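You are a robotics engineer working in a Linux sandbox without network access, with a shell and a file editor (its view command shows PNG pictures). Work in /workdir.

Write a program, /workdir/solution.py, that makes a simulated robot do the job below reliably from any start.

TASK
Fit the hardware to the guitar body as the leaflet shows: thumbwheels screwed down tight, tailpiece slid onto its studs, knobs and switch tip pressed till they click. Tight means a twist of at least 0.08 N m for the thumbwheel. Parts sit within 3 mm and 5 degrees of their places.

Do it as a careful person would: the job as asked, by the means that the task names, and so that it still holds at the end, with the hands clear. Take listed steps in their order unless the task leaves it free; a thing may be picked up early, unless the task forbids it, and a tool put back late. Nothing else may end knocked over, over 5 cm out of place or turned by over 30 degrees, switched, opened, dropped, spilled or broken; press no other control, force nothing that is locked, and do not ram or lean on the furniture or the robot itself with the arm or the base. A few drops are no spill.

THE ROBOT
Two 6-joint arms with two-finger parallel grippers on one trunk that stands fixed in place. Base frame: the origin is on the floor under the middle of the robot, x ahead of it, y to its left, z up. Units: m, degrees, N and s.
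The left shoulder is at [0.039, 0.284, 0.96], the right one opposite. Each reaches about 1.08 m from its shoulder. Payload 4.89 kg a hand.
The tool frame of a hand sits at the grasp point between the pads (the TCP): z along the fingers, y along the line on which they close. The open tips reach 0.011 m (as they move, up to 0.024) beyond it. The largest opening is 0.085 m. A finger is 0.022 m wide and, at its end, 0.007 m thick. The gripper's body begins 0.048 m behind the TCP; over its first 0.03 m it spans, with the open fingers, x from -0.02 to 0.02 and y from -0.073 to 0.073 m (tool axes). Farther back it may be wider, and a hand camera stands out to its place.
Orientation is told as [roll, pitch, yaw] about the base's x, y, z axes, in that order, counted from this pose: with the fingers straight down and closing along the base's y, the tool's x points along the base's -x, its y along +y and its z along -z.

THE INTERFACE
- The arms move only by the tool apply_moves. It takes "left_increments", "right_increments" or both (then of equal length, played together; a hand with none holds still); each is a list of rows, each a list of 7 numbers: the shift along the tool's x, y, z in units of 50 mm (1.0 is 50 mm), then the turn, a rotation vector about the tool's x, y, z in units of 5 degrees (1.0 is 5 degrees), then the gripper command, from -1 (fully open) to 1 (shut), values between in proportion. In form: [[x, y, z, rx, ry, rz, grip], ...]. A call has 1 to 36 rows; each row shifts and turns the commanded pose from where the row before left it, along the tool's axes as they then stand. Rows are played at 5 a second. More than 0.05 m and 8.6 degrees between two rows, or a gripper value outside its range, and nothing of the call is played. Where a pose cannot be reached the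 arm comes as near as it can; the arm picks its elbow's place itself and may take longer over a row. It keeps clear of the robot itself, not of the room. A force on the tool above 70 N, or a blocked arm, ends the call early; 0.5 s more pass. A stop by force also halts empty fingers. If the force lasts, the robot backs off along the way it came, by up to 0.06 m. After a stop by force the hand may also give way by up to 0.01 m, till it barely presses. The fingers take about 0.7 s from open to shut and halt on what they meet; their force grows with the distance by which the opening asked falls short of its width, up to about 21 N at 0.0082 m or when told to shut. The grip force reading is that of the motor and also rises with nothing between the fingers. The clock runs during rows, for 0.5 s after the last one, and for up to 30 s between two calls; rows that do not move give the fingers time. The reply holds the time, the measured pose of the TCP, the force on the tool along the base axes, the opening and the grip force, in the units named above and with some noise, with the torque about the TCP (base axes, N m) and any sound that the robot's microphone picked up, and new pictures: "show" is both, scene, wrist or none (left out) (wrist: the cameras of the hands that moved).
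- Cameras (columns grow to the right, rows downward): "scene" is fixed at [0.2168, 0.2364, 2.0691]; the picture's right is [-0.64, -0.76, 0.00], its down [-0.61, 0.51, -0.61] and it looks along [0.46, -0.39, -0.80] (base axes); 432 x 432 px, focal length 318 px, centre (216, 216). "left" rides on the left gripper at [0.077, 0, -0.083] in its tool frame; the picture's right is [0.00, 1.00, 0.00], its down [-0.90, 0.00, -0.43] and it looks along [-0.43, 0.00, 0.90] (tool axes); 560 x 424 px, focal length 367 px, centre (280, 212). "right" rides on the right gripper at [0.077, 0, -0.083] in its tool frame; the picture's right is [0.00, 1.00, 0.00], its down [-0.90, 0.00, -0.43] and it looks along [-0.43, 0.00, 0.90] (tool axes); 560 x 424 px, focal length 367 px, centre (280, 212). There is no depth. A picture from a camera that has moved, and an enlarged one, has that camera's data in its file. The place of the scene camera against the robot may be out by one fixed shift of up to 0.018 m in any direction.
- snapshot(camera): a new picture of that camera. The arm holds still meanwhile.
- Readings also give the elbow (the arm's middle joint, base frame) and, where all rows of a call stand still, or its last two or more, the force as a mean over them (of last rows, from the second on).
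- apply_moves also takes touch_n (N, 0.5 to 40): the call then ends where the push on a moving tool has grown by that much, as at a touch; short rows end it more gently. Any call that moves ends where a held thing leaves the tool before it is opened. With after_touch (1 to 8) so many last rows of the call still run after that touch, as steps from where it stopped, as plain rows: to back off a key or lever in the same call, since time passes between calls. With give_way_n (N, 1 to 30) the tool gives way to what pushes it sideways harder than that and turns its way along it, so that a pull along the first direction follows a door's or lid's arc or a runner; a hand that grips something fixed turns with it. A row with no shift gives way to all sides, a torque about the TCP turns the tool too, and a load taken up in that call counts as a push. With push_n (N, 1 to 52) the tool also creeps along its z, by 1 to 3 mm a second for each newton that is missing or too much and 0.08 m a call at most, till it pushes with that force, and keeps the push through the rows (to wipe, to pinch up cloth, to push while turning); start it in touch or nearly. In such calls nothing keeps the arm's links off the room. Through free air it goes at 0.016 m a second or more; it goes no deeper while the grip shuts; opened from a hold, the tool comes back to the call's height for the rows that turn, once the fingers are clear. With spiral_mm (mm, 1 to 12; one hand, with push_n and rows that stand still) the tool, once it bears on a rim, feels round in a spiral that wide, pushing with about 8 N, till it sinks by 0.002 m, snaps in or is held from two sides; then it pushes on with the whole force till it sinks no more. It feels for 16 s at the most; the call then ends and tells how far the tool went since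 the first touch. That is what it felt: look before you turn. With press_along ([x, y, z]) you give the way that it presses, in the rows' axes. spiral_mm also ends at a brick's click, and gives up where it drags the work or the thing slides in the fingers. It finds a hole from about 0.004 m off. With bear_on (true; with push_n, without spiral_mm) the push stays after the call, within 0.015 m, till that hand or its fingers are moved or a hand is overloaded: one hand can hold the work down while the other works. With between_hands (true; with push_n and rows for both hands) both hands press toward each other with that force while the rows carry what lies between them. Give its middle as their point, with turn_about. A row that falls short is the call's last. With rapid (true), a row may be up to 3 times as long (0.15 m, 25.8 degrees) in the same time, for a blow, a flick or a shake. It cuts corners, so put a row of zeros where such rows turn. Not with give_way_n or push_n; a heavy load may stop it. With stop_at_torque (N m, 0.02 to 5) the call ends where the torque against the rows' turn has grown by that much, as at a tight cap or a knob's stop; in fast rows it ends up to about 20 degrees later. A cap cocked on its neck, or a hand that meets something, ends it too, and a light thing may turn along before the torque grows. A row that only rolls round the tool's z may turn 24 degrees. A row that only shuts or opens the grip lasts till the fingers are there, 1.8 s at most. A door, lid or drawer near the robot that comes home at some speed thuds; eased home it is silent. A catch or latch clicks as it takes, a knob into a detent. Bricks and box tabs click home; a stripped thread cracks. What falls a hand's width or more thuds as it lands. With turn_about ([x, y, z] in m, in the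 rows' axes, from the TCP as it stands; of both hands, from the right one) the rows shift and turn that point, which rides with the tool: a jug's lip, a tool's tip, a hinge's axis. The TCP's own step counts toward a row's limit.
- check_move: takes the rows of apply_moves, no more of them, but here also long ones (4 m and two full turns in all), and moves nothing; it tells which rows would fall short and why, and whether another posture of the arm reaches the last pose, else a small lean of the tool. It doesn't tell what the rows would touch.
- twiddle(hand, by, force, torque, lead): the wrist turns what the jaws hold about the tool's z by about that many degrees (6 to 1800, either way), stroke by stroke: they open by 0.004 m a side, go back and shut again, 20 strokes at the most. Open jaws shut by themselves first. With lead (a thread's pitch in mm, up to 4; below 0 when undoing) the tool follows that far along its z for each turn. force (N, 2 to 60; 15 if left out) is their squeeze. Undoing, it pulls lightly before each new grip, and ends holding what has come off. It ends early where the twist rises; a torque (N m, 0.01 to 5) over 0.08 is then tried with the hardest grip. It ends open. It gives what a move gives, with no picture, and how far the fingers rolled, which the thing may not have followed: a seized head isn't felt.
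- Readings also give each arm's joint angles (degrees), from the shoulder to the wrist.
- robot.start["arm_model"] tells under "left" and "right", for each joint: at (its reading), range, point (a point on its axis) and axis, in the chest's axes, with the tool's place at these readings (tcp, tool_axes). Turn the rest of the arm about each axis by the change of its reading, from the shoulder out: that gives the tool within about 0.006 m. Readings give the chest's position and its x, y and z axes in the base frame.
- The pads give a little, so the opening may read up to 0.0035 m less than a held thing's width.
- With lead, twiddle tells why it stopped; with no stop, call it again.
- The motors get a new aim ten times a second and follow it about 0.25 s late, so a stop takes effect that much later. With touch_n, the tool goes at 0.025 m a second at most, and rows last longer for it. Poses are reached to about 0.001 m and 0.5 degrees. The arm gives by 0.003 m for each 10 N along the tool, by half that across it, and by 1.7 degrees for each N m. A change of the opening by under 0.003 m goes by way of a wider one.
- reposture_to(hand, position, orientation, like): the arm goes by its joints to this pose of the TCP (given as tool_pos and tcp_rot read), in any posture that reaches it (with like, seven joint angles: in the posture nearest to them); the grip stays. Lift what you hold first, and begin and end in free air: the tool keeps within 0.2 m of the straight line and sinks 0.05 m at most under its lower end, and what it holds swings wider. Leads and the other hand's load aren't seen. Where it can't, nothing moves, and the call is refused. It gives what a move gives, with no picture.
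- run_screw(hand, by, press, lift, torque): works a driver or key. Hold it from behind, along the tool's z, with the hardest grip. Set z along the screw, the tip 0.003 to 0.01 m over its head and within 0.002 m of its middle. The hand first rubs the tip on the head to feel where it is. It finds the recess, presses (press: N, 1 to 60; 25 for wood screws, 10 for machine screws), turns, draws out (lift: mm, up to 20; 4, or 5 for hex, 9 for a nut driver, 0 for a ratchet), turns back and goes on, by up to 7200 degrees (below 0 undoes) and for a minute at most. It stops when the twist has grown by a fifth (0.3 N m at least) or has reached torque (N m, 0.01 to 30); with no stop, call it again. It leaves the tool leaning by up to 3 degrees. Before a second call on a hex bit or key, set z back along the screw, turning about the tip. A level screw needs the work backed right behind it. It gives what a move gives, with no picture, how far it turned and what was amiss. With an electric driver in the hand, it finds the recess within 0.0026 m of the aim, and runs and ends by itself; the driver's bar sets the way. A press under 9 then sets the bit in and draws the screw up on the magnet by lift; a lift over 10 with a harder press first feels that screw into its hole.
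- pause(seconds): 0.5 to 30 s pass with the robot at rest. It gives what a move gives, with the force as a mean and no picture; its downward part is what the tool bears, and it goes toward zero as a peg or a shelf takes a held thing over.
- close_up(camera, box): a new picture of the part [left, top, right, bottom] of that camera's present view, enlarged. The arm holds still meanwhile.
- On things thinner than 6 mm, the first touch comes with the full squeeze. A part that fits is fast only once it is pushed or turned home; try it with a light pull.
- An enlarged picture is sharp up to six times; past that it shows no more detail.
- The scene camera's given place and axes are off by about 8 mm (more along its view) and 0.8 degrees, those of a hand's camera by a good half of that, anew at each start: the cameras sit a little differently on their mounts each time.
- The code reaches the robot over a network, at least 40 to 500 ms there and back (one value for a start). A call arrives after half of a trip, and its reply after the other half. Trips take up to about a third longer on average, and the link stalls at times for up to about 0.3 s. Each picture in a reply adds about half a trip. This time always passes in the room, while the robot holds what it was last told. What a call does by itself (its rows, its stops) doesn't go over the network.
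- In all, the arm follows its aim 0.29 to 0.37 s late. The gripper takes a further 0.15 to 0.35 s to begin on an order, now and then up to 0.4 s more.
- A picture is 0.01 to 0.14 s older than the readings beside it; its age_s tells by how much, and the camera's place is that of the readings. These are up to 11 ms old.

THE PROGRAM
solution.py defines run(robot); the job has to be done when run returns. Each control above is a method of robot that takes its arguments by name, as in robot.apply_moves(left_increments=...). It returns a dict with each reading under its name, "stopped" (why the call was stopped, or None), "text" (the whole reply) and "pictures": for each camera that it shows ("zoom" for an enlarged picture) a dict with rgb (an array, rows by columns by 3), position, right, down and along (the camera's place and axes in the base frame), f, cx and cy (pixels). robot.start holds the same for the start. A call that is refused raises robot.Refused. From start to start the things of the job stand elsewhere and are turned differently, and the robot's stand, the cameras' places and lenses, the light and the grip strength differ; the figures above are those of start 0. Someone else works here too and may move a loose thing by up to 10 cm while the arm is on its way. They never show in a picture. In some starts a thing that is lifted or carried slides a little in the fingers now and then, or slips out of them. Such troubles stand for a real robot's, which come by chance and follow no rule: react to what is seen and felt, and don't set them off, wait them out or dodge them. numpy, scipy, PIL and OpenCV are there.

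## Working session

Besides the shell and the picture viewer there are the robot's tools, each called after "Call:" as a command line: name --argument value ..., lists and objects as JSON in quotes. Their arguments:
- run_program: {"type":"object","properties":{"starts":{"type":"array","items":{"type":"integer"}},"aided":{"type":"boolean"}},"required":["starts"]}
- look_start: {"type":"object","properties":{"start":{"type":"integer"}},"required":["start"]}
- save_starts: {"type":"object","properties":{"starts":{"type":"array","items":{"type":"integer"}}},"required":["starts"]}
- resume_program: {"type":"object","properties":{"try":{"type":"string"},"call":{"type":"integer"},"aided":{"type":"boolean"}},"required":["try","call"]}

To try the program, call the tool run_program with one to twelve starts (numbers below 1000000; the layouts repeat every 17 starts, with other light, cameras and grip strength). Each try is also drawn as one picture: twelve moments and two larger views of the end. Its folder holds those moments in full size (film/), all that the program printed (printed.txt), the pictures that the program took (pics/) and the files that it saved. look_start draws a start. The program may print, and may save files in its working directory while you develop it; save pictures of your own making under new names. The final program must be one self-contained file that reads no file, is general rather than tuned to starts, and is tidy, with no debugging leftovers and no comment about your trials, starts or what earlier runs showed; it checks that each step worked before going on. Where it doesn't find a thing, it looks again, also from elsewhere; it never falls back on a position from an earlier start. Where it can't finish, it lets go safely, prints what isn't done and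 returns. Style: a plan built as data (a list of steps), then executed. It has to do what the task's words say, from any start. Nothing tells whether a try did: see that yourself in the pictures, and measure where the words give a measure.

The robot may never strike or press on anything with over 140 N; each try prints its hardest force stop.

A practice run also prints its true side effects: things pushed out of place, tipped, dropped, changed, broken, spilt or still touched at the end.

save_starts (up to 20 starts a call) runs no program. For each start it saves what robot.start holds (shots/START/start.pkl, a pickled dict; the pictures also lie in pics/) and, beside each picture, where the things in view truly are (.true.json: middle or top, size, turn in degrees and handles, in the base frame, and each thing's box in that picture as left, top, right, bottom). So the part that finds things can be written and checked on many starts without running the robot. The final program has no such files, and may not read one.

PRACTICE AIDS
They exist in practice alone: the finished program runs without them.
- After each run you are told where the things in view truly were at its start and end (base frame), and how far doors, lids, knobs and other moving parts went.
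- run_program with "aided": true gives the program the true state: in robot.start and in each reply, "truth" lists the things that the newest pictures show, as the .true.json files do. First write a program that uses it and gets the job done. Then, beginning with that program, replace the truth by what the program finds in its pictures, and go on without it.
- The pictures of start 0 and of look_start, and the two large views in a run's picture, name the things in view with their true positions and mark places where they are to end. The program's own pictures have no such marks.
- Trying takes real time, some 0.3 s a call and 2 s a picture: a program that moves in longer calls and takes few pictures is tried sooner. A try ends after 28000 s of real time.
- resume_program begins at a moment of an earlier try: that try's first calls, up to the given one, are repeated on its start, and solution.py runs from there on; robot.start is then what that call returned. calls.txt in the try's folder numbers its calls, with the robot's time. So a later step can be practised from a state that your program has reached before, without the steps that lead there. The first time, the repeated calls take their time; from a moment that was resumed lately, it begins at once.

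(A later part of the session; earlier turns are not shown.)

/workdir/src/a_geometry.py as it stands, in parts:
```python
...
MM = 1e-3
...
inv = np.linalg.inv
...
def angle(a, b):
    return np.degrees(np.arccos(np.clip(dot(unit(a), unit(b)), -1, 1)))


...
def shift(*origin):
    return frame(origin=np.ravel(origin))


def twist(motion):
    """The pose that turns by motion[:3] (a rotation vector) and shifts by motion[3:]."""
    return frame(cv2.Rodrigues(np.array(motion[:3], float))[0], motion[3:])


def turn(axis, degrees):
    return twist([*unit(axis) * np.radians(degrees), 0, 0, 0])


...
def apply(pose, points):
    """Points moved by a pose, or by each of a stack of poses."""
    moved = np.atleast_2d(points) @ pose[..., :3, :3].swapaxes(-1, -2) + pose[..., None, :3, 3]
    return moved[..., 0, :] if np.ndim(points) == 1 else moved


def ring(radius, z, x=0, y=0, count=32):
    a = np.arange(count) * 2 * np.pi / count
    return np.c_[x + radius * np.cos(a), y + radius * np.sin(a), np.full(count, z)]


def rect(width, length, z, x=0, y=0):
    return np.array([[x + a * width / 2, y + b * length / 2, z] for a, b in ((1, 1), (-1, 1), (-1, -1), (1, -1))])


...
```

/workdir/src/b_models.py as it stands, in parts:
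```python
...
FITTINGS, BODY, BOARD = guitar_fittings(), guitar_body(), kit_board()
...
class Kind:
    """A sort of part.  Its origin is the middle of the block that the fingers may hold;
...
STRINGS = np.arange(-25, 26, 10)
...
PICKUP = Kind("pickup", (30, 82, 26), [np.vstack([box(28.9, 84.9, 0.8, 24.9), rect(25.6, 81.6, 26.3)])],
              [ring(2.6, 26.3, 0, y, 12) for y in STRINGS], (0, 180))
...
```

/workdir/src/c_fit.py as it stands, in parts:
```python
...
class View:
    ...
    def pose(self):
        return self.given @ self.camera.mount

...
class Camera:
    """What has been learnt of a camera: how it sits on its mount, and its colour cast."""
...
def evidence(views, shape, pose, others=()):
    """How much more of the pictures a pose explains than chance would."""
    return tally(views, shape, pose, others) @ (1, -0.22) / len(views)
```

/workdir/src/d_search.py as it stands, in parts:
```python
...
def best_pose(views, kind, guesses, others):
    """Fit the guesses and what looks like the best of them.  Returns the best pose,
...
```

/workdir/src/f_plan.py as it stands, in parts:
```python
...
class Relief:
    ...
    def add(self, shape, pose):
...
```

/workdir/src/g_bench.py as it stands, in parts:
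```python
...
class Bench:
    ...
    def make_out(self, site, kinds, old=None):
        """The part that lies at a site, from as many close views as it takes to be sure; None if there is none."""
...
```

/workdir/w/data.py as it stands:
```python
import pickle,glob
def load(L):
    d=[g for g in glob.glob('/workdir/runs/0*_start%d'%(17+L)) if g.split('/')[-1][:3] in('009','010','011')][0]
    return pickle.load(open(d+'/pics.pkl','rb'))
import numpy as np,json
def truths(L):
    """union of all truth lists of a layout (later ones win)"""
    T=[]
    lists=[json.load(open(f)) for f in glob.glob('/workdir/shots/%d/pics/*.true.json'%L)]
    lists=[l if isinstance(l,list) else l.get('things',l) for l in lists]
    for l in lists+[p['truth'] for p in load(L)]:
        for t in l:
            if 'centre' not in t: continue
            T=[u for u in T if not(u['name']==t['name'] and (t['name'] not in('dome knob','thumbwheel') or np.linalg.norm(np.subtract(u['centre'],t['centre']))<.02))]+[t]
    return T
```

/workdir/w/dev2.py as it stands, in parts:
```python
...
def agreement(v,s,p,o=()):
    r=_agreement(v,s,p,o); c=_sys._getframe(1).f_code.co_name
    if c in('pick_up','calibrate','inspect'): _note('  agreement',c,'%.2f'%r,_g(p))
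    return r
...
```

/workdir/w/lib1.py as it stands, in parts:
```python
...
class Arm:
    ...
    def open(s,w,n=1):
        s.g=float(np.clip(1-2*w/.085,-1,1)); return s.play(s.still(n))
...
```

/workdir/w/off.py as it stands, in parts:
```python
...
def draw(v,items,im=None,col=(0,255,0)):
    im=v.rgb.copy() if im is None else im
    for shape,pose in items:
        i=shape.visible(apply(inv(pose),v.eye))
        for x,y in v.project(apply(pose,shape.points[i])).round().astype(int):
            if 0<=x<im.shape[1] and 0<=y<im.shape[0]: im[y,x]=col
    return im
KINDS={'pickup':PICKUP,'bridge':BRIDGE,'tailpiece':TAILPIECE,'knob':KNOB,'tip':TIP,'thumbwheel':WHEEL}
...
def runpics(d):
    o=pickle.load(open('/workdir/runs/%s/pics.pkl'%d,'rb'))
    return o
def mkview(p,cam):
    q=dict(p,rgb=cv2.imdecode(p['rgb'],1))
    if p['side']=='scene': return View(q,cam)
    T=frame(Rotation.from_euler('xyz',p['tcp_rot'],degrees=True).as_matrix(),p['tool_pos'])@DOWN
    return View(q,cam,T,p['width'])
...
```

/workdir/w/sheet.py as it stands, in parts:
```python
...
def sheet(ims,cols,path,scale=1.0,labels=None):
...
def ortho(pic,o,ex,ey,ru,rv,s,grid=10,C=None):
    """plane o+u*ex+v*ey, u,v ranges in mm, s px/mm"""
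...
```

```bash
cd /workdir/w; cat > t4.py <<'E'
from off import *
import re,collections
o=runpics('018_start19')
cam=Camera(shift(np.array([2.9,.1,1.8])*MM)@twist([*np.radians([-.2,.2,.4]),0,0,0]),True)
g=shift(.8849,.008,.796)@turn(Z,-90.2)
P=g@shift(np.array([-95.8,-195.1,-29.3])*MM)@twist([*np.radians([0,0,88.8]),0,0,0])
V=[mkview(o[i],cam) for i in range(168,175)]
sheet([v.rgb for v in V[:4]]+[draw(v,[(PICKUP.shape,P)]) for v in V[:4]],4,'a.png',.75)
print([('%.0f %.2f'%(evidence([v],PICKUP.shape,P),agreement([v],PICKUP.shape,P))) for v in V])
pickle.dump(o[:700],open('/workdir/w/p19.pkl','wb'))
rows=[]
for f in sorted(glob.glob('/workdir/runs/01[678]*/spy.txt')):
    B=[]
    for l in open(f):
        m=re.search(r'best (.*?) (\d) \[(.*?)\].* tilt(\d+) e(\S+) m(\S+) a(\S+)',l)
        if m: B.append((m[1],int(m[2]),np.array(m[3].split(),float),int(m[4]),float(m[5]),float(m[6]),float(m[7])))
        elif 'MAKE_OUT' in l:
            b=max([b for b in B[-3:] if b[1]==B[-1][1]],key=lambda b:b[4]); rows.append((f[14:25],'None' not in l,*b)); B=[]
for k in KINDS.values():
    for ok in(1,0):
        r=sorted([x for x in rows if x[2]==k.name and x[1]==ok],key=lambda x:x[6]*(1 if ok else -1))
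        print(k.name,'YES' if ok else 'NO',len(r),' '.join('%d/%.2f(%s %d,%d)'%(x[6],x[8],x[0][-2:],*x[4][:2]) for x in r[:7 if ok else 12]))
print(collections.Counter((x[1],x[3]) for x in rows))
E
python t4.py
```

```text
['20 0.31', '35 0.36', '24 0.32', '38 0.38', '32 0.37', '12 0.29', '21 0.32']
pickup YES 35 41/0.54(19 -149,-95) 53/0.56(46 -347,-254) 53/0.55(19 -278,-250) 54/0.56(46 -174,-197) 55/0.60(19 46,-2) 64/0.60(63 -347,-254) 69/0.62(23 -45,0)
pickup NO 96 74/0.59(23 -45,1) 72/0.58(23 -44,1) 39/0.40(19 -95,-195) 36/0.39(19 -95,-195) 36/0.38(19 -95,-195) 36/0.39(19 -95,-194) 35/0.38(19 -95,-195) 35/0.38(19 -95,-195) 35/0.38(19 -95,-195) 34/0.38(19 -95,-195) 34/0.37(19 -95,-195) 34/0.37(19 -95,-195)
bridge YES 13 97/0.52(36 278,-98) 98/0.57(34 295,51) 108/0.55(63 297,-42) 108/0.55(19 278,-97) 109/0.55(41 277,63) 110/0.60(45 220,21) 111/0.56(19 -111,0)
bridge NO 51 140/0.65(23 -110,0) 128/0.62(19 -110,0) 26/0.51(19 166,-208) 21/0.35(45 161,162) 20/0.31(19 -444,-57) 19/0.31(19 -108,0) 18/0.47(19 33,-209) 18/0.43(19 -377,-87) 17/0.92(19 154,-207) 17/0.37(19 -377,-90) 16/0.35(19 -26,2) 16/0.29(19 48,2)
tailpiece YES 15 64/0.50(19 -159,0) 79/0.51(19 -159,0) 81/0.48(35 369,-23) 90/0.49(36 257,96) 90/0.53(36 -160,0) 90/0.54(23 -159,0) 99/0.52(19 257,96)
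tailpiece NO 13 86/0.52(19 -160,0) 19/0.39(19 -3,-206) 19/0.49(19 163,-205) 14/0.33(19 162,-209) 14/0.37(19 -443,69) 13/0.30(19 47,-212) 12/0.35(19 143,28) 12/0.41(19 12,-206) 10/0.28(19 -445,92) 8/0.27(19 -449,88) 4/0.25(19 -449,68) 2/0.34(19 -8,-105)
knob YES 25 39/0.61(46 160,73) 61/0.72(34 377,-142) 63/0.76(41 -88,-196) 65/0.72(19 280,-211) 66/0.78(19 243,-201) 67/0.79(23 168,-190) 67/0.79(23 92,-170)
knob NO 71 86/0.81(19 -126,-104) 83/0.79(63 -127,-105) 82/0.78(23 -126,-103) 43/0.65(45 18,164) 42/0.66(45 23,164) 17/0.63(45 57,164) 11/0.32(19 23,20) 10/0.34(45 105,161) 10/0.41(19 -436,145) 9/0.47(45 38,167) 9/0.30(19 8,17) 9/0.31(19 -43,-195)
switch tip YES 10 23/0.62(23 161,20) 26/0.62(41 280,-226) 44/0.75(45 305,-237) 46/0.78(34 177,-200) 47/0.78(23 331,-16) 48/0.81(35 41,-200) 48/0.80(36 -84,-198)
switch tip NO 148 47/0.80(23 68,91) 23/0.67(19 283,-178) 21/0.64(19 283,-178) 20/0.61(19 213,-178) 16/0.53(19 -160,-40) 16/0.54(19 -160,41) 12/0.54(19 -192,-97) 11/0.47(46 -127,-105) 11/0.48(19 -126,-103) 11/0.43(19 -109,-30) 11/0.48(19 -127,-104) 11/0.50(19 -192,-97)
thumbwheel YES 19 52/0.67(45 212,-180) 59/0.73(36 283,-179) 59/0.73(63 212,-180) 60/0.74(36 213,-179) 61/0.75(35 213,-179) 63/0.76(41 283,-179) 64/0.78(35 283,-179)
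thumbwheel NO 299 11/0.63(19 -107,-19) 11/0.34(19 -115,20) 11/0.33(19 -119,25) 11/0.34(19 -16,-31) 11/0.36(19 -86,-215) 11/0.40(19 63,-18) 11/0.40(19 -155,-213) 10/0.36(19 154,-213) 10/0.60(19 -109,37) 10/0.33(19 -11,-33) 10/0.37(19 -148,-156) 10/0.45(19 -161,-211)
Counter({(False, 3): 545, (True, 3): 109, (False, 5): 95, (False, 7): 38, (True, 7): 7, (True, 5): 1})
```

View /workdir/w/a.png

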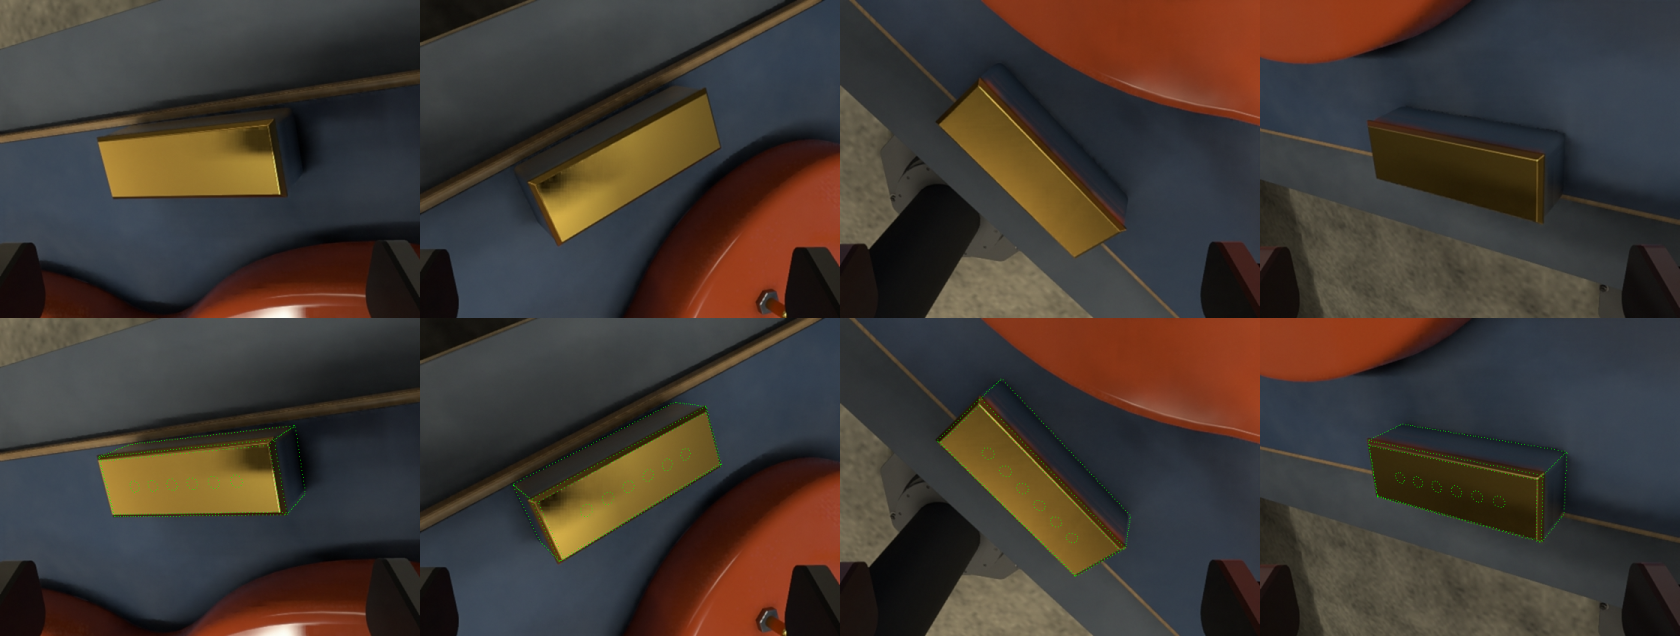

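```bash
cd /workdir; for f in runs/01[4678]*/spy.txt; do grep -B3 'TROUBLE.*slipped out' $f | grep -v 'open_to\|LETFALL' | grep -B2 'left the\|no longer\|slip.*|\||.*stopped' | cut -c1-330 | sed "s/^/${f:15:3} /"; done | grep -v '>>' | head -30; grep -n '>>' runs/018_start19/spy.txt | grep 'PICK\|LETFALL\|TROUBLE\|REVIEW\|NUDGE\|(' | grep -v 'not found\|review TR' | cut -c1-135 | tail -62
```

```text
324:    >> PICK thumbwheel left [ 26.5 -94.9   3.5] r[-0.   0.  93.1] tilt0 cost 2.5 cant 0 lean 0 open 7 tip [0. 0. 1.]
354:    >> REVIEW thumbwheel [-109.9  -37.1   13.7] r[ -0.    0.  132.7] tilt0 fast False
411:    >> REVIEW thumbwheel [-110.1  -37.1    7.3] r[ 0.  -0.  -1.6] tilt0 fast True
414:    >> PICK thumbwheel left [ 283.3 -178.7  -30.5] r[-0.  -0.  89.7] tilt0 cost 2.0 cant 0 lean 16 open 7 tip [ 0.  -1.9 -0.3]
441:    >> REVIEW thumbwheel [-110.7   36.7   13.6] r[ -0.    0.  149.9] tilt0 fast False
509:    >> REVIEW thumbwheel [-110.4   37.9    7.3] r[-0.  -0.  -2.6] tilt0 fast True
512:    >> PICK bridge right [278.2 -97.9 -37. ] r[-0.   0.  89.9] tilt0 cost 2.0 cant 0 lean 24 open 7 tip [ 0.  -4.9  2. ]
542:    >> REVIEW bridge [-110.7    0.3   15.8] r[ 0.  0. -0.] tilt0 fast False
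545:    >> PICK tailpiece right [257.5  96.3 -34.5] r[ 0.  -0.  97.4] tilt0 cost 2.4 cant 0 lean 8 open 7 tip [1.3 0.  5.9]
556:    >> LETFALL tailpiece [  -1.4 -171.1   -1.4] r[-0.2 -0.2 90.2] tilt0
560:    >> TROUBLE the tailpiece slipped out
580:    >> TROUBLE the tailpiece is not where it was
618:    >> MAKE_OUT [  54. -110.   10.] ('tailpiece', '[  56.2 -110.4    7.5] r[ 0.  -0.  88.7] tilt0', 'bright -0.07 sd 0.38 warm 1.19
619:    >> PICK tailpiece left [  56.2 -110.4    7.5] r[ 0.  -0.  88.7] tilt0 cost 0.7 cant 0 lean 0 open 7 tip [ 0.  -0.  -2.5]
650:    >> REVIEW tailpiece [-160.     0.2    8.8] r[ 0.  -0.  -0.1] tilt0 fast False
653:    >> PICK pickup right [-278.6 -250.1  -41. ] r[ 62.1 -73.6  62.1] tilt90 cost 1.7 cant 0 lean 0 open 7 tip [  5. -20.   0.]
664:    >> LETFALL pickup [ -22.9 -137.1   55.7] r[  7.5 -48.4   3.2] tilt49
668:    >> TROUBLE the pickup slipped out
688:    >> TROUBLE the pickup is not where it was
751:    >> MAKE_OUT [-114.   -2.   31.] ('bridge', '[-110.5    0.5   16. ] r[ 0. -0.  0.] tilt0', 'bright 0.28 sd 0.40 warm 0.43')
781:    >> MAKE_OUT [-174.    2.   10.] ('tailpiece', '[-159.8    0.1    8.3] r[-0.   0.  -0.1] tilt0', 'bright -0.36 sd 0.27 warm 1.23
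4215:    >> MAKE_OUT [-114.   -2.   31.] ('bridge', '[-110.7    0.4   15.8] r[-0.   0.  -0.1] tilt0', 'bright 0.31 sd 0.39 warm 0.44')
4255:    >> MAKE_OUT [-174.    2.   10.] ('tailpiece', '[-159.8    0.4    8.5] r[ 0.   0.  -0.1] tilt0', 'bright -0.24 sd 0.29 warm 1.2
4682:    >> PICK pickup left [-443.4 -196.6  -28.9] r[ 0.  -0.  86.2] tilt0 cost 0.9 cant 0 lean 8 open 7 tip [ 0.  -0.9  6.9]
4692:    >> LETFALL pickup [-124.1  -55.7   58.2] r[  1.4   2.3 151.2] tilt2
4696:    >> TROUBLE the pickup slipped out
4715:    >> TROUBLE the pickup is not where it was
4789:    >> MAKE_OUT [-114.   -4.   31.] ('bridge', '[-111.     0.2   16.7] r[-0. -0. -0.] tilt0', 'bright 0.16 sd 0.40 warm 0.58')
5417:    >> MAKE_OUT [-172. -122.   10.] ('pickup', '[-149.3  -95.5   14.9] r[101.  -41.5 101. ] tilt90', 'bright -0.74 sd 0.31 warm 0.
5676:    >> PICK pickup left [-149.3  -95.5   14.9] r[101.  -41.5 101. ] tilt90 cost 1.7 cant 0 lean 0 open 7 tip [ 5. 20.  0.]
5715:    >> REVIEW pickup [  -1.1 -170.1  -29.8] r[ 0.  -0.  90.7] tilt0 fast False
5716:    >> PICK pickup left [  -1.1 -170.1  -29.8] r[ 0.  -0.  90.7] tilt0 cost 0.9 cant 0 lean 8 open 7 tip [ 0.  -0.9  6.9]
5744:    >> REVIEW pickup [ 0.3  1.7 -1.8] r[ -0.   -0.  179.9] tilt0 fast False
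5747:    >> PICK pickup left [-357.6  -83.9  -28.7] r[ 0.  -0.  11.8] tilt0 cost 1.1 cant 0 lean 16 open 7 tip [0.  1.8 7.7]
5757:    >> LETFALL pickup [50.4 -2.  26.9] r[-0.1 -0.1 -0.1] tilt0
5761:    >> TROUBLE the pickup slipped out
5789:    >> MAKE_OUT [50. -1. 12.] ('pickup', '[46.2 -2.6  8.4] r[-6.8 90.1 -8.6] tilt90', 'bright 0.37 sd 0.55 warm 0.84')
5790:    >> REVIEW pickup [46.2 -2.6  8.4] r[-6.8 90.1 -8.6] tilt90 fast False
5791:    >> PICK pickup right [46.2 -2.6  8.4] r[-6.8 90.1 -8.6] tilt90 cost 2.0 cant 0 lean 6 open 7 tip [ -6.7 -18.1   0. ]
5829:    >> REVIEW pickup [  -2.6 -169.4  -29.2] r[ 0.   0.  88.6] tilt0 fast False
5830:    >> PICK pickup right [  -2.6 -169.4  -29.2] r[ 0.   0.  88.6] tilt0 cost 0.9 cant 0 lean 8 open 7 tip [ 0.  -0.9  6.9]
5841:    >> TROUBLE the pickup slipped out
5851:    >> REVIEW pickup [47.1  1.7 -1. ] r[ -0.   -0.  179.8] tilt0 fast False
8748:    >> PICK knob left [  88.9 -208.1  -32.3] r[-0.  -0.  89.6] tilt0 cost 1.0 cant 0 lean 0 open 7 tip [ 0.   0.  -0.3]
8759:    >> LETFALL knob [-123.6 -108.4   37.8] r[ -0.   -0.1 135.1] tilt0
8763:    >> TROUBLE the knob slipped out
8782:    >> TROUBLE the knob is not where it was
8848:    >> MAKE_OUT [ -56. -142.  -32.] ('knob', '[ -56.3 -141.3  -32.3] r[-0.   0.  90.8] tilt0', 'bright -0.06 sd 0.24 warm 0.16')
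8849:    >> PICK knob left [ -56.3 -141.3  -32.3] r[-0.   0.  90.8] tilt0 cost 1.1 cant 0 lean 8 open 7 tip [0.8 0.5 0.5]
8876:    >> REVIEW knob [-126.9 -104.4   12.3] r[-0.  -0.  75.5] tilt0 fast True
8879:    >> PICK knob right [ 352.8 -230.3  -46.3] r[ 0.   0.  88.3] tilt0 cost 1.3 cant 0 lean 16 open 7 tip [ 1.9 -0.   1.3]
8890:    >> LETFALL knob [ 207.7 -195.4   -5. ] r[ -1.2  -0.7 100.1] tilt1
8894:    >> TROUBLE the knob slipped out
8913:    >> TROUBLE the knob is not where it was
8952:    >> MAKE_OUT [ 282. -214.  -32.] ('knob', '[ 280.5 -211.9  -32.3] r[ 0.   0.  87.4] tilt0', 'bright -0.19 sd 0.27 warm 0.24')
8953:    >> PICK knob left [ 280.5 -211.9  -32.3] r[ 0.   0.  87.4] tilt0 cost 1.1 cant 0 lean 8 open 7 tip [ 0.  -1.   0.5]
8964:    >> TROUBLE the knob slipped out
8984:    >> TROUBLE the knob is not where it was
9063:    >> MAKE_OUT [ 242. -198.  -32.] ('knob', '[ 243.  -201.3  -32.3] r[ 0.  -0.  89.3] tilt0', 'bright -0.14 sd 0.31 warm 0.32')
9064:    >> PICK knob left [ 243.  -201.3  -32.3] r[ 0.  -0.  89.3] tilt0 cost 1.0 cant 0 lean 0 open 7 tip [ 0.   0.  -0.3]
9092:    >> REVIEW knob [-191.8  -97.6   12.3] r[ -0.    0.  150.2] tilt0 fast True
9116:    >> REVIEW pickup [47.3  1.4 -0.9] r[ -0.   -0.  179.8] tilt0 fast Falsesed: -e expression #1, char 6: unknown option to 's'
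sed: -e expression #1, char 6: unknown option to 's'
sed: -e expression #1, char 6: unknown option to 's'
sed: -e expression #1, char 6: unknown option to 's'
sed: -e expression #1, char 7: unknown option to 's'
sed: -e expression #1, char 7: unknown option to 's'
sed: -e expression #1, char 7: unknown option to 's'
sed: -e expression #1, char 7: unknown option to 's'
sed: -e expression #1, char 7: unknown option to 's'
sed: -e expression #1, char 7: unknown option to 's'
sed: -e expression #1, char 7: unknown option to 's'
sed: -e expression #1, char 7: unknown option to 's'
sed: -e expression #1, char 7: unknown option to 's'
sed: -e expression #1, char 7: unknown option to 's'
```

```bash
cd /workdir; for f in runs/01[4678]*/spy.txt; do grep -B4 'TROUBLE.*slipped out' $f | awk -v n=${f:15:2} '/LETFALL/{skip=1} {a[NR%6]=$0} /TROUBLE/{ if(!skip){print n, substr(a[(NR-2)%6],1,140); print n, substr(a[(NR-1)%6],1,300)} skip=0}'; done; sed -n 5830,5841p runs/018_start19/spy.txt | cut -c1-120
```

```text
9/ #3731 13099.5 _dplay<line<move r n2 [717.3  12.4 819.3] [0.0, -7.5, -91.9] F[0.4, 0.4, -0.4] T[0.01, 0.0, -0.01] w30.0  | 
9/ #3732 13103.7 _dplay<travel<carry r n17 [881.1 -39.6 851.2] [-0.1, -7.8, -0.4] F[1.2, 0.7, -0.1] T[0.03, 0.01, -0.03] w0.0  | 
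9/ #5723 18358.7 _dplay<line<move l n2 [ 673.8 -271.8  811.4] [0.4, -8.2, -92.8] F[-0.3, -0.9, -0.6] T[-0.01, 0.02, 0.02] w20.8  | 
9/ #5724 18360.9 _dplay<travel<carry l n14 [722.3 -65.1 842.1] [0.4, -7.0, -66.8] F[-0.2, -1.2, -0.1] T[0.11, -0.02, 0.02] w0.0  | stopped in row 8 (left hand): the held thing left the tool; the commanded pose is now the measured one
3/ #526 1419.8 _dplay<line<move l n2 [661.4 495.3 801.1] [0.1, -0.3, -21.6] F[0.7, 0.2, -1.2] T[0.06, 0.02, 0.02] w30.5  | 
3/ #527 1422.0 _dplay<travel<carry l n20 [669.6 335.6 844.5] [0.1, -0.1, -33.7] F[0.2, -0.3, 0.3] T[0.03, 0.0, 0.01] w0.1  | stopped in row 8 (left hand): the held thing left the tool; the commanded pose is now the measured one
3/ #1068 2793.4 _dplay<line<move l n2 [ 645.5 -162.2  807.7] [0.1, 0.2, -87.9] F[-0.2, -0.4, 0.3] T[-0.03, 0.0, -0.01] w20.9  | 
3/ #1069 2795.7 _dplay<travel<carry l n11 [706.3  71.8 861.4] [-0.1, -0.1, -50.9] F[0.4, 0.8, -1.1] T[-0.07, -0.02, 0.0] w0.2  | stopped in row 9 (left hand): the held thing left the tool; the commanded pose is now the measured one
    >> PICK pickup right [  -2.6 -169.4  -29.2] r[ 0.   0.  88.6] tilt0 cost 0.9 cant 0 lean 8 open 7 tip [ 0.  -0.9  6.
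#3724 13087.7 _dplay<travel<park l n18 [ 480.3  500.7 1027.5] [-0.3, -0.1, 0.0] F[-0.4, 0.1, -0.7] T[0.0, 0.05, -0.01] w
#3725 13092.9 _dplay<travel<pick_up r n22 [714.5  12.8 828.5] [0.2, -8.0, -91.4] F[-0.5, -0.1, -0.1] T[0.02, -0.01, -0.0
#3726 None pick_up<pick_up<advance close_up right pic1652
    >>   agreement pick_up 0.73 [  -2.7 -169.6  -29.2] r[ 0.   0.  88.8] tilt0
#3727 13094.3 _dplay<line<pick_up r n1 [716.   14.5 807.9] [-0.3, -8.3, -91.8] F[-0.7, -0.3, 0.1] T[0.0, 0.01, 0.03] w44
#3728 13095.6 _dplay<line<pick_up r n1 [715.8  12.  794.8] [0.0, -7.5, -91.9] F[0.0, 0.7, -0.1] T[0.01, -0.01, 0.0] w44.
#3729 13097.3 _dplay<open_to<grip r n1 [715.8  12.1 795.1] [0.0, -7.5, -91.9] F[0.1, -0.2, 0.9] T[0.01, 0.01, 0.04] w30.
#3730 13098.3 _dplay<rest<grip r n1 [715.8  12.1 795.1] [0.0, -7.5, -91.9] F[-0.1, 0.1, 0.2] T[0.04, -0.04, -0.01] w30.0
#3731 13099.5 _dplay<line<move r n2 [717.3  12.4 819.3] [0.0, -7.5, -91.9] F[0.4, 0.4, -0.4] T[0.01, 0.0, -0.01] w30.0  
#3732 13103.7 _dplay<travel<carry r n17 [881.1 -39.6 851.2] [-0.1, -7.8, -0.4] F[1.2, 0.7, -0.1] T[0.03, 0.01, -0.03] w0
    >> TROUBLE the pickup slipped out
```

```bash
cd /workdir/w; cat > t5.py <<'E'
from off import *
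from sheet import ortho
o=pickle.load(open('p19.pkl','rb'))
cam=Camera(shift(np.array([2.9,.1,1.8])*MM)@twist([*np.radians([-.2,.2,.4]),0,0,0]),True)
g=shift(.8849,.008,.796)@turn(Z,-90.2)
P=g@shift(np.array([-95.8,-195.1,-29.0])*MM)@turn(Z,88.9)@turn(Y,180)
V=[mkview(o[i],cam) for i in range(168,175)]
ims=[]
for v in V:
    e=apply(inv(P),v.eye); s=np.sign(e[0]); print(np.round(e*1e3))
    if abs(e[0])>.06:
        ims.append(ortho(dict(rgb=v.rgb,f=v.focal,cx=v.centre[0]+.5,cy=v.centre[1]+.5),apply(P,np.array([s*14.45,0,-13])*MM),P[:3,1],P[:3,2],(-50,50),(-6,32),8,5,(v.pose[:3,:3],v.eye)))
for v in V[:2]: ims.append(ortho(dict(rgb=v.rgb,f=v.focal,cx=v.centre[0]+.5,cy=v.centre[1]+.5),apply(P,np.array([0,0,-13])*MM),P[:3,1],P[:3,0],(-50,50),(-19,19),8,5,(v.pose[:3,:3],v.eye)))
sheet(ims[-6:],2,'a.png')
E
python t5.py
```

```text
[  44.  103. -159.]
[  77.  -69. -168.]
[-103.   40. -162.]
[ -86. -100. -148.]
[165.  52. -95.]
[ 77. 176. -47.]
[ -75.  141. -117.]
```

View /workdir/w/a.png

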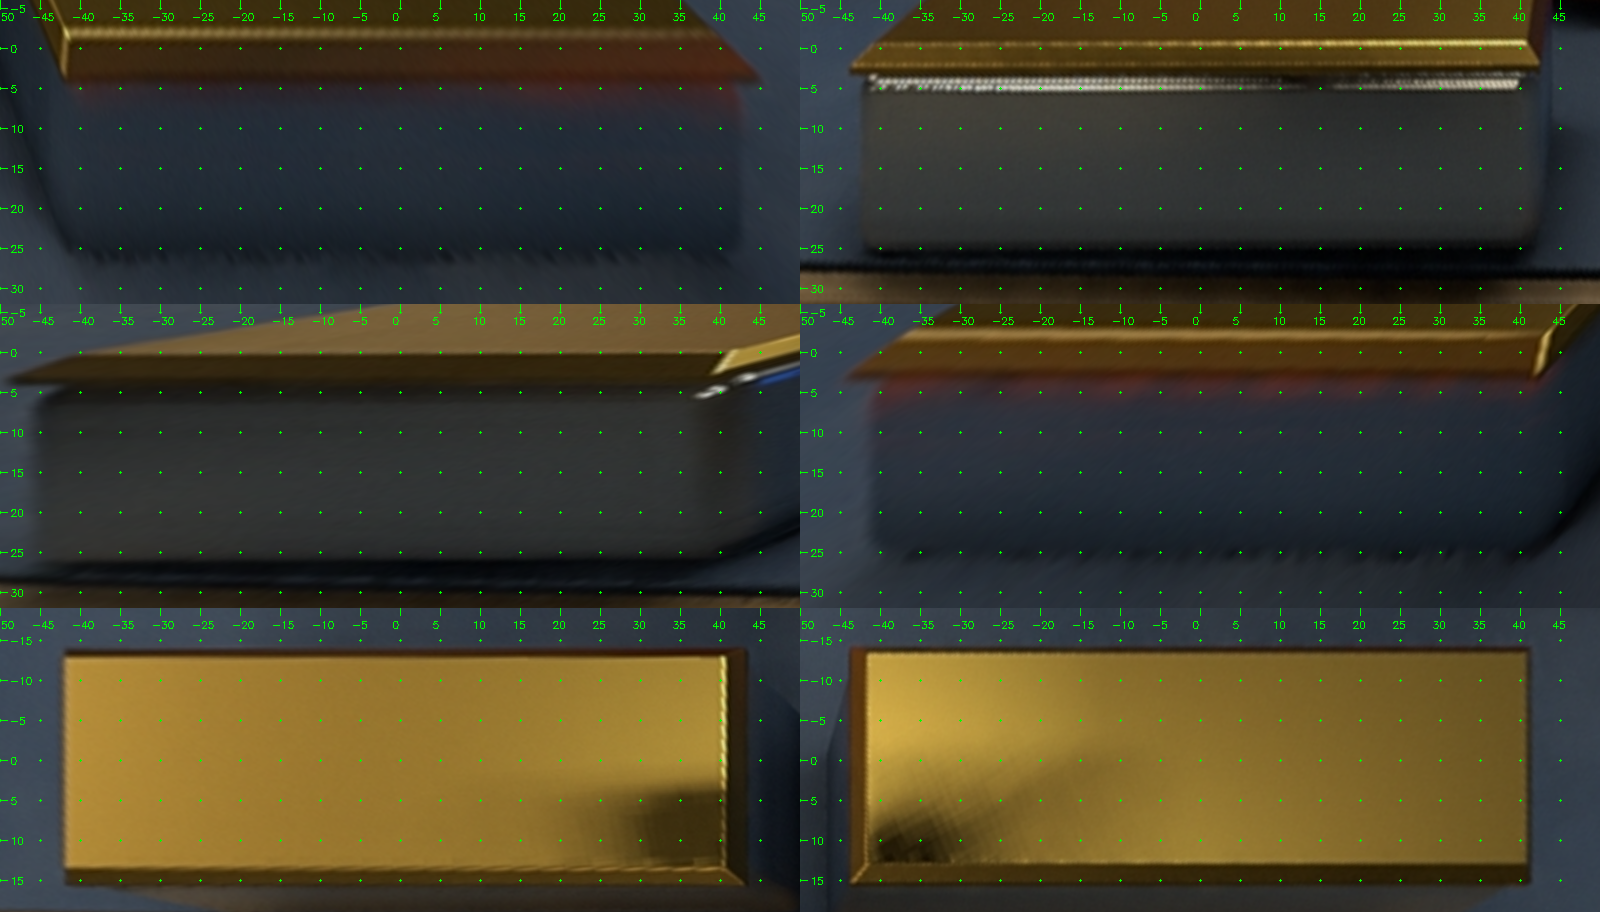

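```bash
cd /workdir/w; cat > cases.py <<'E'
"""collect make_out cases (views, logged pose) of all runs into a small file"""
from off import *
import re
def vec(s): return np.array(s.split(),float)
def P(a,b): return shift(vec(a)*MM)@twist([*np.radians(vec(b)),0,0,0])
def setup(f):
    for l in open(f):
        if 'calibrate True' in l:
            m=re.findall(r'\[([-\d. ]+)\] r\[([-\d. ]+)\]',l); return P(*m[0]),{'left':P(*m[1]),'right':P(*m[2])}
if __name__=='__main__':
    C=[]
    for f in sorted(glob.glob('/workdir/runs/01[678]*/spy.txt')):
        s=setup(f)
        if not s: continue
        o=runpics(f.split('/')[3]); pics=[]; B=[]
        for l in open(f):
            m=re.search(r'<make_out.* pic(\d+)',l)
            if m: pics.append(int(m[1]))
            m=re.search(r'best (.*?) (\d) \[(.*?)\] r\[(.*?)\] tilt(\d+) e(\S+)',l)
            if m: B.append((m[1],int(m[2]),P(m[3],m[4]),float(m[6])))
            elif 'MAKE_OUT' in l:
                b=max([b for b in B[-3:] if b[1]==B[-1][1]],key=lambda b:b[3]); site=vec(re.search(r'\[(.*?)\]',l)[1])
                if b[3]>12 or len(C)%9==0 and b[0]=='pickup': C.append(dict(run=f.split('/')[3],g=s[0],mounts=s[1],kind=b[0],pose=s[0]@b[2],e=b[3],ok='None' not in l,pics=[o[i] for i in pics],site=site))
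                pics=[];B=[]
    pickle.dump(C,open('cases.pkl','wb')); print(len(C))
E
python cases.py; cat > t6.py <<'E'
from off import *
C=pickle.load(open('cases.pkl','rb'))
NEW=Kind("pickup",(30,82,26),[np.vstack([rect(26.2,82.2,0),rect(30,86,3),rect(28.9,84.9,24.9),rect(25.6,81.6,26.3)])],[ring(2.6,26.3,0,y,12) for y in STRINGS],(0,180))
seen=set()
for c in C:
    key=(c['run'],tuple((c['pose'][:2,3]*50).round()))
    if c['kind']!='pickup' or key in seen or (c['e']<20 and len(seen)>48): continue
    seen.add(key); cams={s:Camera(m,True) for s,m in c['mounts'].items()}; V=[mkview(p,cams[p['side']]) for p in c['pics'][:3]]
    oth=[(BODY,c['g']),(BOARD,c['g'])]; out=''
    for k in(PICKUP,NEW):
        p,e,m=best_pose(V,k,[c['pose']],oth); out+=' | e%3.0f m%.2f tilt%3.0f d%s'%(e,m,angle(p[:3,2],Z),((p-c['pose'])[:3,3]*1e3).round(1))
    print(c['run'][-2:],int(c['ok']),(apply(inv(c['g']),c['pose'][:3,3])*1e3).round(),out)
E
python t6.py
```

```text
177
34 1 [-336.  -79.  -29.]  | e 65 m0.51 tilt  1 d[0.4 0.1 0. ] | e 62 m0.25 tilt  1 d[ 0.4  0.1 -0.1]
34 1 [-303. -242.  -43.]  | e 94 m0.58 tilt  1 d[0.3 0.1 0.1] | e 94 m0.43 tilt  0 d[0.4 0.2 0. ]
34 1 [-439. -216.  -29.]  | e 93 m0.53 tilt  0 d[0.4 0.2 0.2] | e 89 m0.45 tilt  0 d[0.4 0.3 0.2]
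35 1 [-350. -112.  -29.]  | e 85 m0.57 tilt  0 d[-0.1  0.1  0.1] | e 86 m0.44 tilt  1 d[ 0.  -0.1 -0.1]
35 1 [-491. -154.  -43.]  | e 95 m0.60 tilt  0 d[ 0.  0. -0.] | e 94 m0.44 tilt  1 d[-0.1 -0.1 -0.1]
35 1 [-312. -244.  -43.]  | e106 m0.61 tilt  1 d[0.1 0.  0. ] | e103 m0.53 tilt  1 d[-0.  -0.  -0.1]
36 1 [-444. -196.  -29.]  | e106 m0.56 tilt  0 d[-0.1  0.   0.1] | e104 m0.56 tilt  0 d[ 0.  -0.1  0. ]
36 1 [-275. -233.  -34.]  | e 81 m0.32 tilt 31 d[-0.2  0.2  0.1] | e 82 m0.40 tilt 31 d[-0.3  0.2  0. ]
36 1 [-358.  -84.  -28.]  | e 96 m0.58 tilt  1 d[-0.1  0.3  0.1] | e 95 m0.47 tilt  1 d[-0.1  0.4  0. ]
41 1 [-383. -115.  -29.]  | e 95 m0.56 tilt  1 d[-0.   0.  -0.1] | e 94 m0.43 tilt  1 d[-0.  -0.2 -0.1]
41 1 [-458. -238.  -43.]  | e 99 m0.59 tilt  0 d[-0.1 -0.  -0.1] | e103 m0.54 tilt  1 d[ 0.1 -0.  -0.2]
41 1 [-515. -153.  -43.]  | e 81 m0.50 tilt  1 d[-0.2 -0.   0. ] | e 79 m0.48 tilt  1 d[-0.2 -0.1 -0.1]
45 1 [-336. -131.  -29.]  | e 87 m0.67 tilt  1 d[0.3 0.  0.1] | e 82 m0.46 tilt  1 d[ 0.2 -0.1 -0.1]
45 1 [-496. -174.  -43.]  | e108 m0.65 tilt  0 d[0.4 0.1 0.1] | e108 m0.51 tilt  0 d[0.5 0.1 0. ]
45 1 [-289. -241.  -43.]  | e103 m0.59 tilt  1 d[0.2 0.2 0.1] | e108 m0.54 tilt  1 d[0.1 0.3 0. ]
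46 1 [-452. -143.  -30.]  | e100 m0.62 tilt 18 d[ 0.2  0.1 -0. ] | e 98 m0.64 tilt 18 d[0.2 0.1 0. ]
46 1 [-354.  -66.  -29.]  | e 92 m0.58 tilt  1 d[ 0.1  0.2 -0. ] | e 91 m0.40 tilt  1 d[ 0.  -0.  -0.1]
46 1 [-348. -255.  -41.]  | e 57 m0.25 tilt 88 d[ 0.1  0.1 -0.3] | e 65 m0.40 tilt 89 d[ 0.1  0.3 -0. ]
46 1 [-174. -197.  -27.]  | e 50 m0.13 tilt 88 d[ 0.2  0.  -0.3] | e 64 m0.37 tilt 91 d[ 0.3 -0.1 -0.1]
63 1 [-354.  -66.  -29.]  | e 94 m0.57 tilt  1 d[ 0. -0.  0.] | e 91 m0.47 tilt  1 d[ 0.1 -0.  -0. ]
63 1 [-452. -143.  -30.]  | e 89 m0.55 tilt 18 d[ 0.   0.1 -0. ] | e 93 m0.50 tilt 19 d[-0. -0.  0.]
63 1 [-348. -254.  -42.]  | e 64 m0.25 tilt 88 d[ 0.  0. -0.] | e 72 m0.37 tilt 91 d[0.1 0.3 0.1]
19 1 [-443. -197.  -29.]  | e111 m0.59 tilt  0 d[ 0.1 -0.1 -0.1] | e110 m0.56 tilt  1 d[ 0.3 -0.1 -0.2]
19 1 [-275. -232.  -34.]  | e 82 m0.52 tilt 32 d[ 0.1  0.1 -0.2] | e 83 m0.40 tilt 31 d[ 0.   0.1 -0.3]
19 1 [-358.  -84.  -29.]  | e 85 m0.57 tilt  1 d[ 0.3  0.1 -0.1] | e 83 m0.40 tilt  1 d[ 0.2  0.2 -0.1]
19 0 [-555.  100.  -27.]  | e -9 m13.78 tilt161 d[-0.  -0.2 -0.4] | e-14 m17.43 tilt114 d[-2.6 -3.3 -4.5]
19 1 [-279. -250.  -41.]  | e 51 m0.37 tilt 89 d[-0.2  0.2 -0.5] | e 58 m0.32 tilt 92 d[-0.2  0.2 -0.2]
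19 0 [ -96. -195.  -29.]  | e 38 m0.08 tilt  2 d[-0.3 -0.1  0.6] | e 60 m0.38 tilt180 d[-0.2 -0.4  0.8]
19 0 [561.  -8. -32.]  | e-10 m12.73 tilt127 d[8.3 0.2 4. ] | e-15 m21.49 tilt172 d[21.9  3.  -1.7]
19 0 [103.  16.   7.]  | e 13 m1.01 tilt 91 d[-0.2 -0.   0.1] | e  5 m2.96 tilt 91 d[-0.1 -0.7  1.9]
19 0 [65. -8. 21.]  | e 20 m0.94 tilt123 d[-2.8  1.1  1.9] | e  4 m1.80 tilt123 d[-1.3  0.2  2. ]
19 0 [-558.   15.  -37.]  | e -9 m14.10 tilt178 d[ 0.2  0.1 -0.1] | e-14 m20.72 tilt177 d[-0.3  0.2 -0.4]
19 0 [ -95. -195.  -29.]  | e 40 m0.06 tilt  3 d[-0.  -0.2  0.2] | e 63 m0.38 tilt179 d[-0.1  0.2  0.5]
19 0 [-492.   41.  -31.]  | e  1 m6.07 tilt 97 d[-0.   0.2  0.4] | e -3 m13.75 tilt 98 d[-0.6  2.1  0.2]
19 0 [-319. -232.  -38.]  | e 13 m0.70 tilt143 d[-0.  11.  -0.1] | e  6 m1.15 tilt140 d[-0.1 -0.3 -1.1]
19 0 [-347. -220.  -15.]  | e 20 m0.86 tilt119 d[1.6 6.4 3.4] | e 19 m0.71 tilt113 d[1.6 4.5 2.9]
19 1 [-149.  -95.   15.]  | e 49 m0.39 tilt 85 d[-0.4 -0.4 -0.2] | e 54 m0.36 tilt 90 d[0.1 0.1 0.2]
19 1 [46. -3.  8.]  | e 58 m0.21 tilt 89 d[-0.2 -0.5 -0.2] | e 61 m0.05 tilt 89 d[-0.4 -0.2  0.3]
23 1 [-487. -174.  -43.]  | e116 m0.51 tilt  0 d[-0.2 -0.3  0.2] | e115 m0.43 tilt  1 d[-0.3 -0.5  0.2]
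23 1 [-414.  -57.  -29.]  | e 85 m0.64 tilt  0 d[-0.3 -0.2  0.1] | e 84 m0.48 tilt  1 d[0.  0.1 0.2]
23 1 [-191. -202.  -29.]  | e 98 m0.58 tilt  0 d[-0.1 -0.3  0.1] | e 95 m0.51 tilt  1 d[-0.2 -0.4  0.1]
23 1 [-45.   1.   4.]  | e 54 m0.14 tilt 51 d[-0.1  0.2 -0. ] | e 61 m0.49 tilt 51 d[-0.2  0.2 -0. ]
23 1 [-459. -171.  -33.]  | e 97 m0.39 tilt 24 d[-0.2  0.2  0. ] | e100 m0.43 tilt 24 d[-0.2  0.1  0. ]
```

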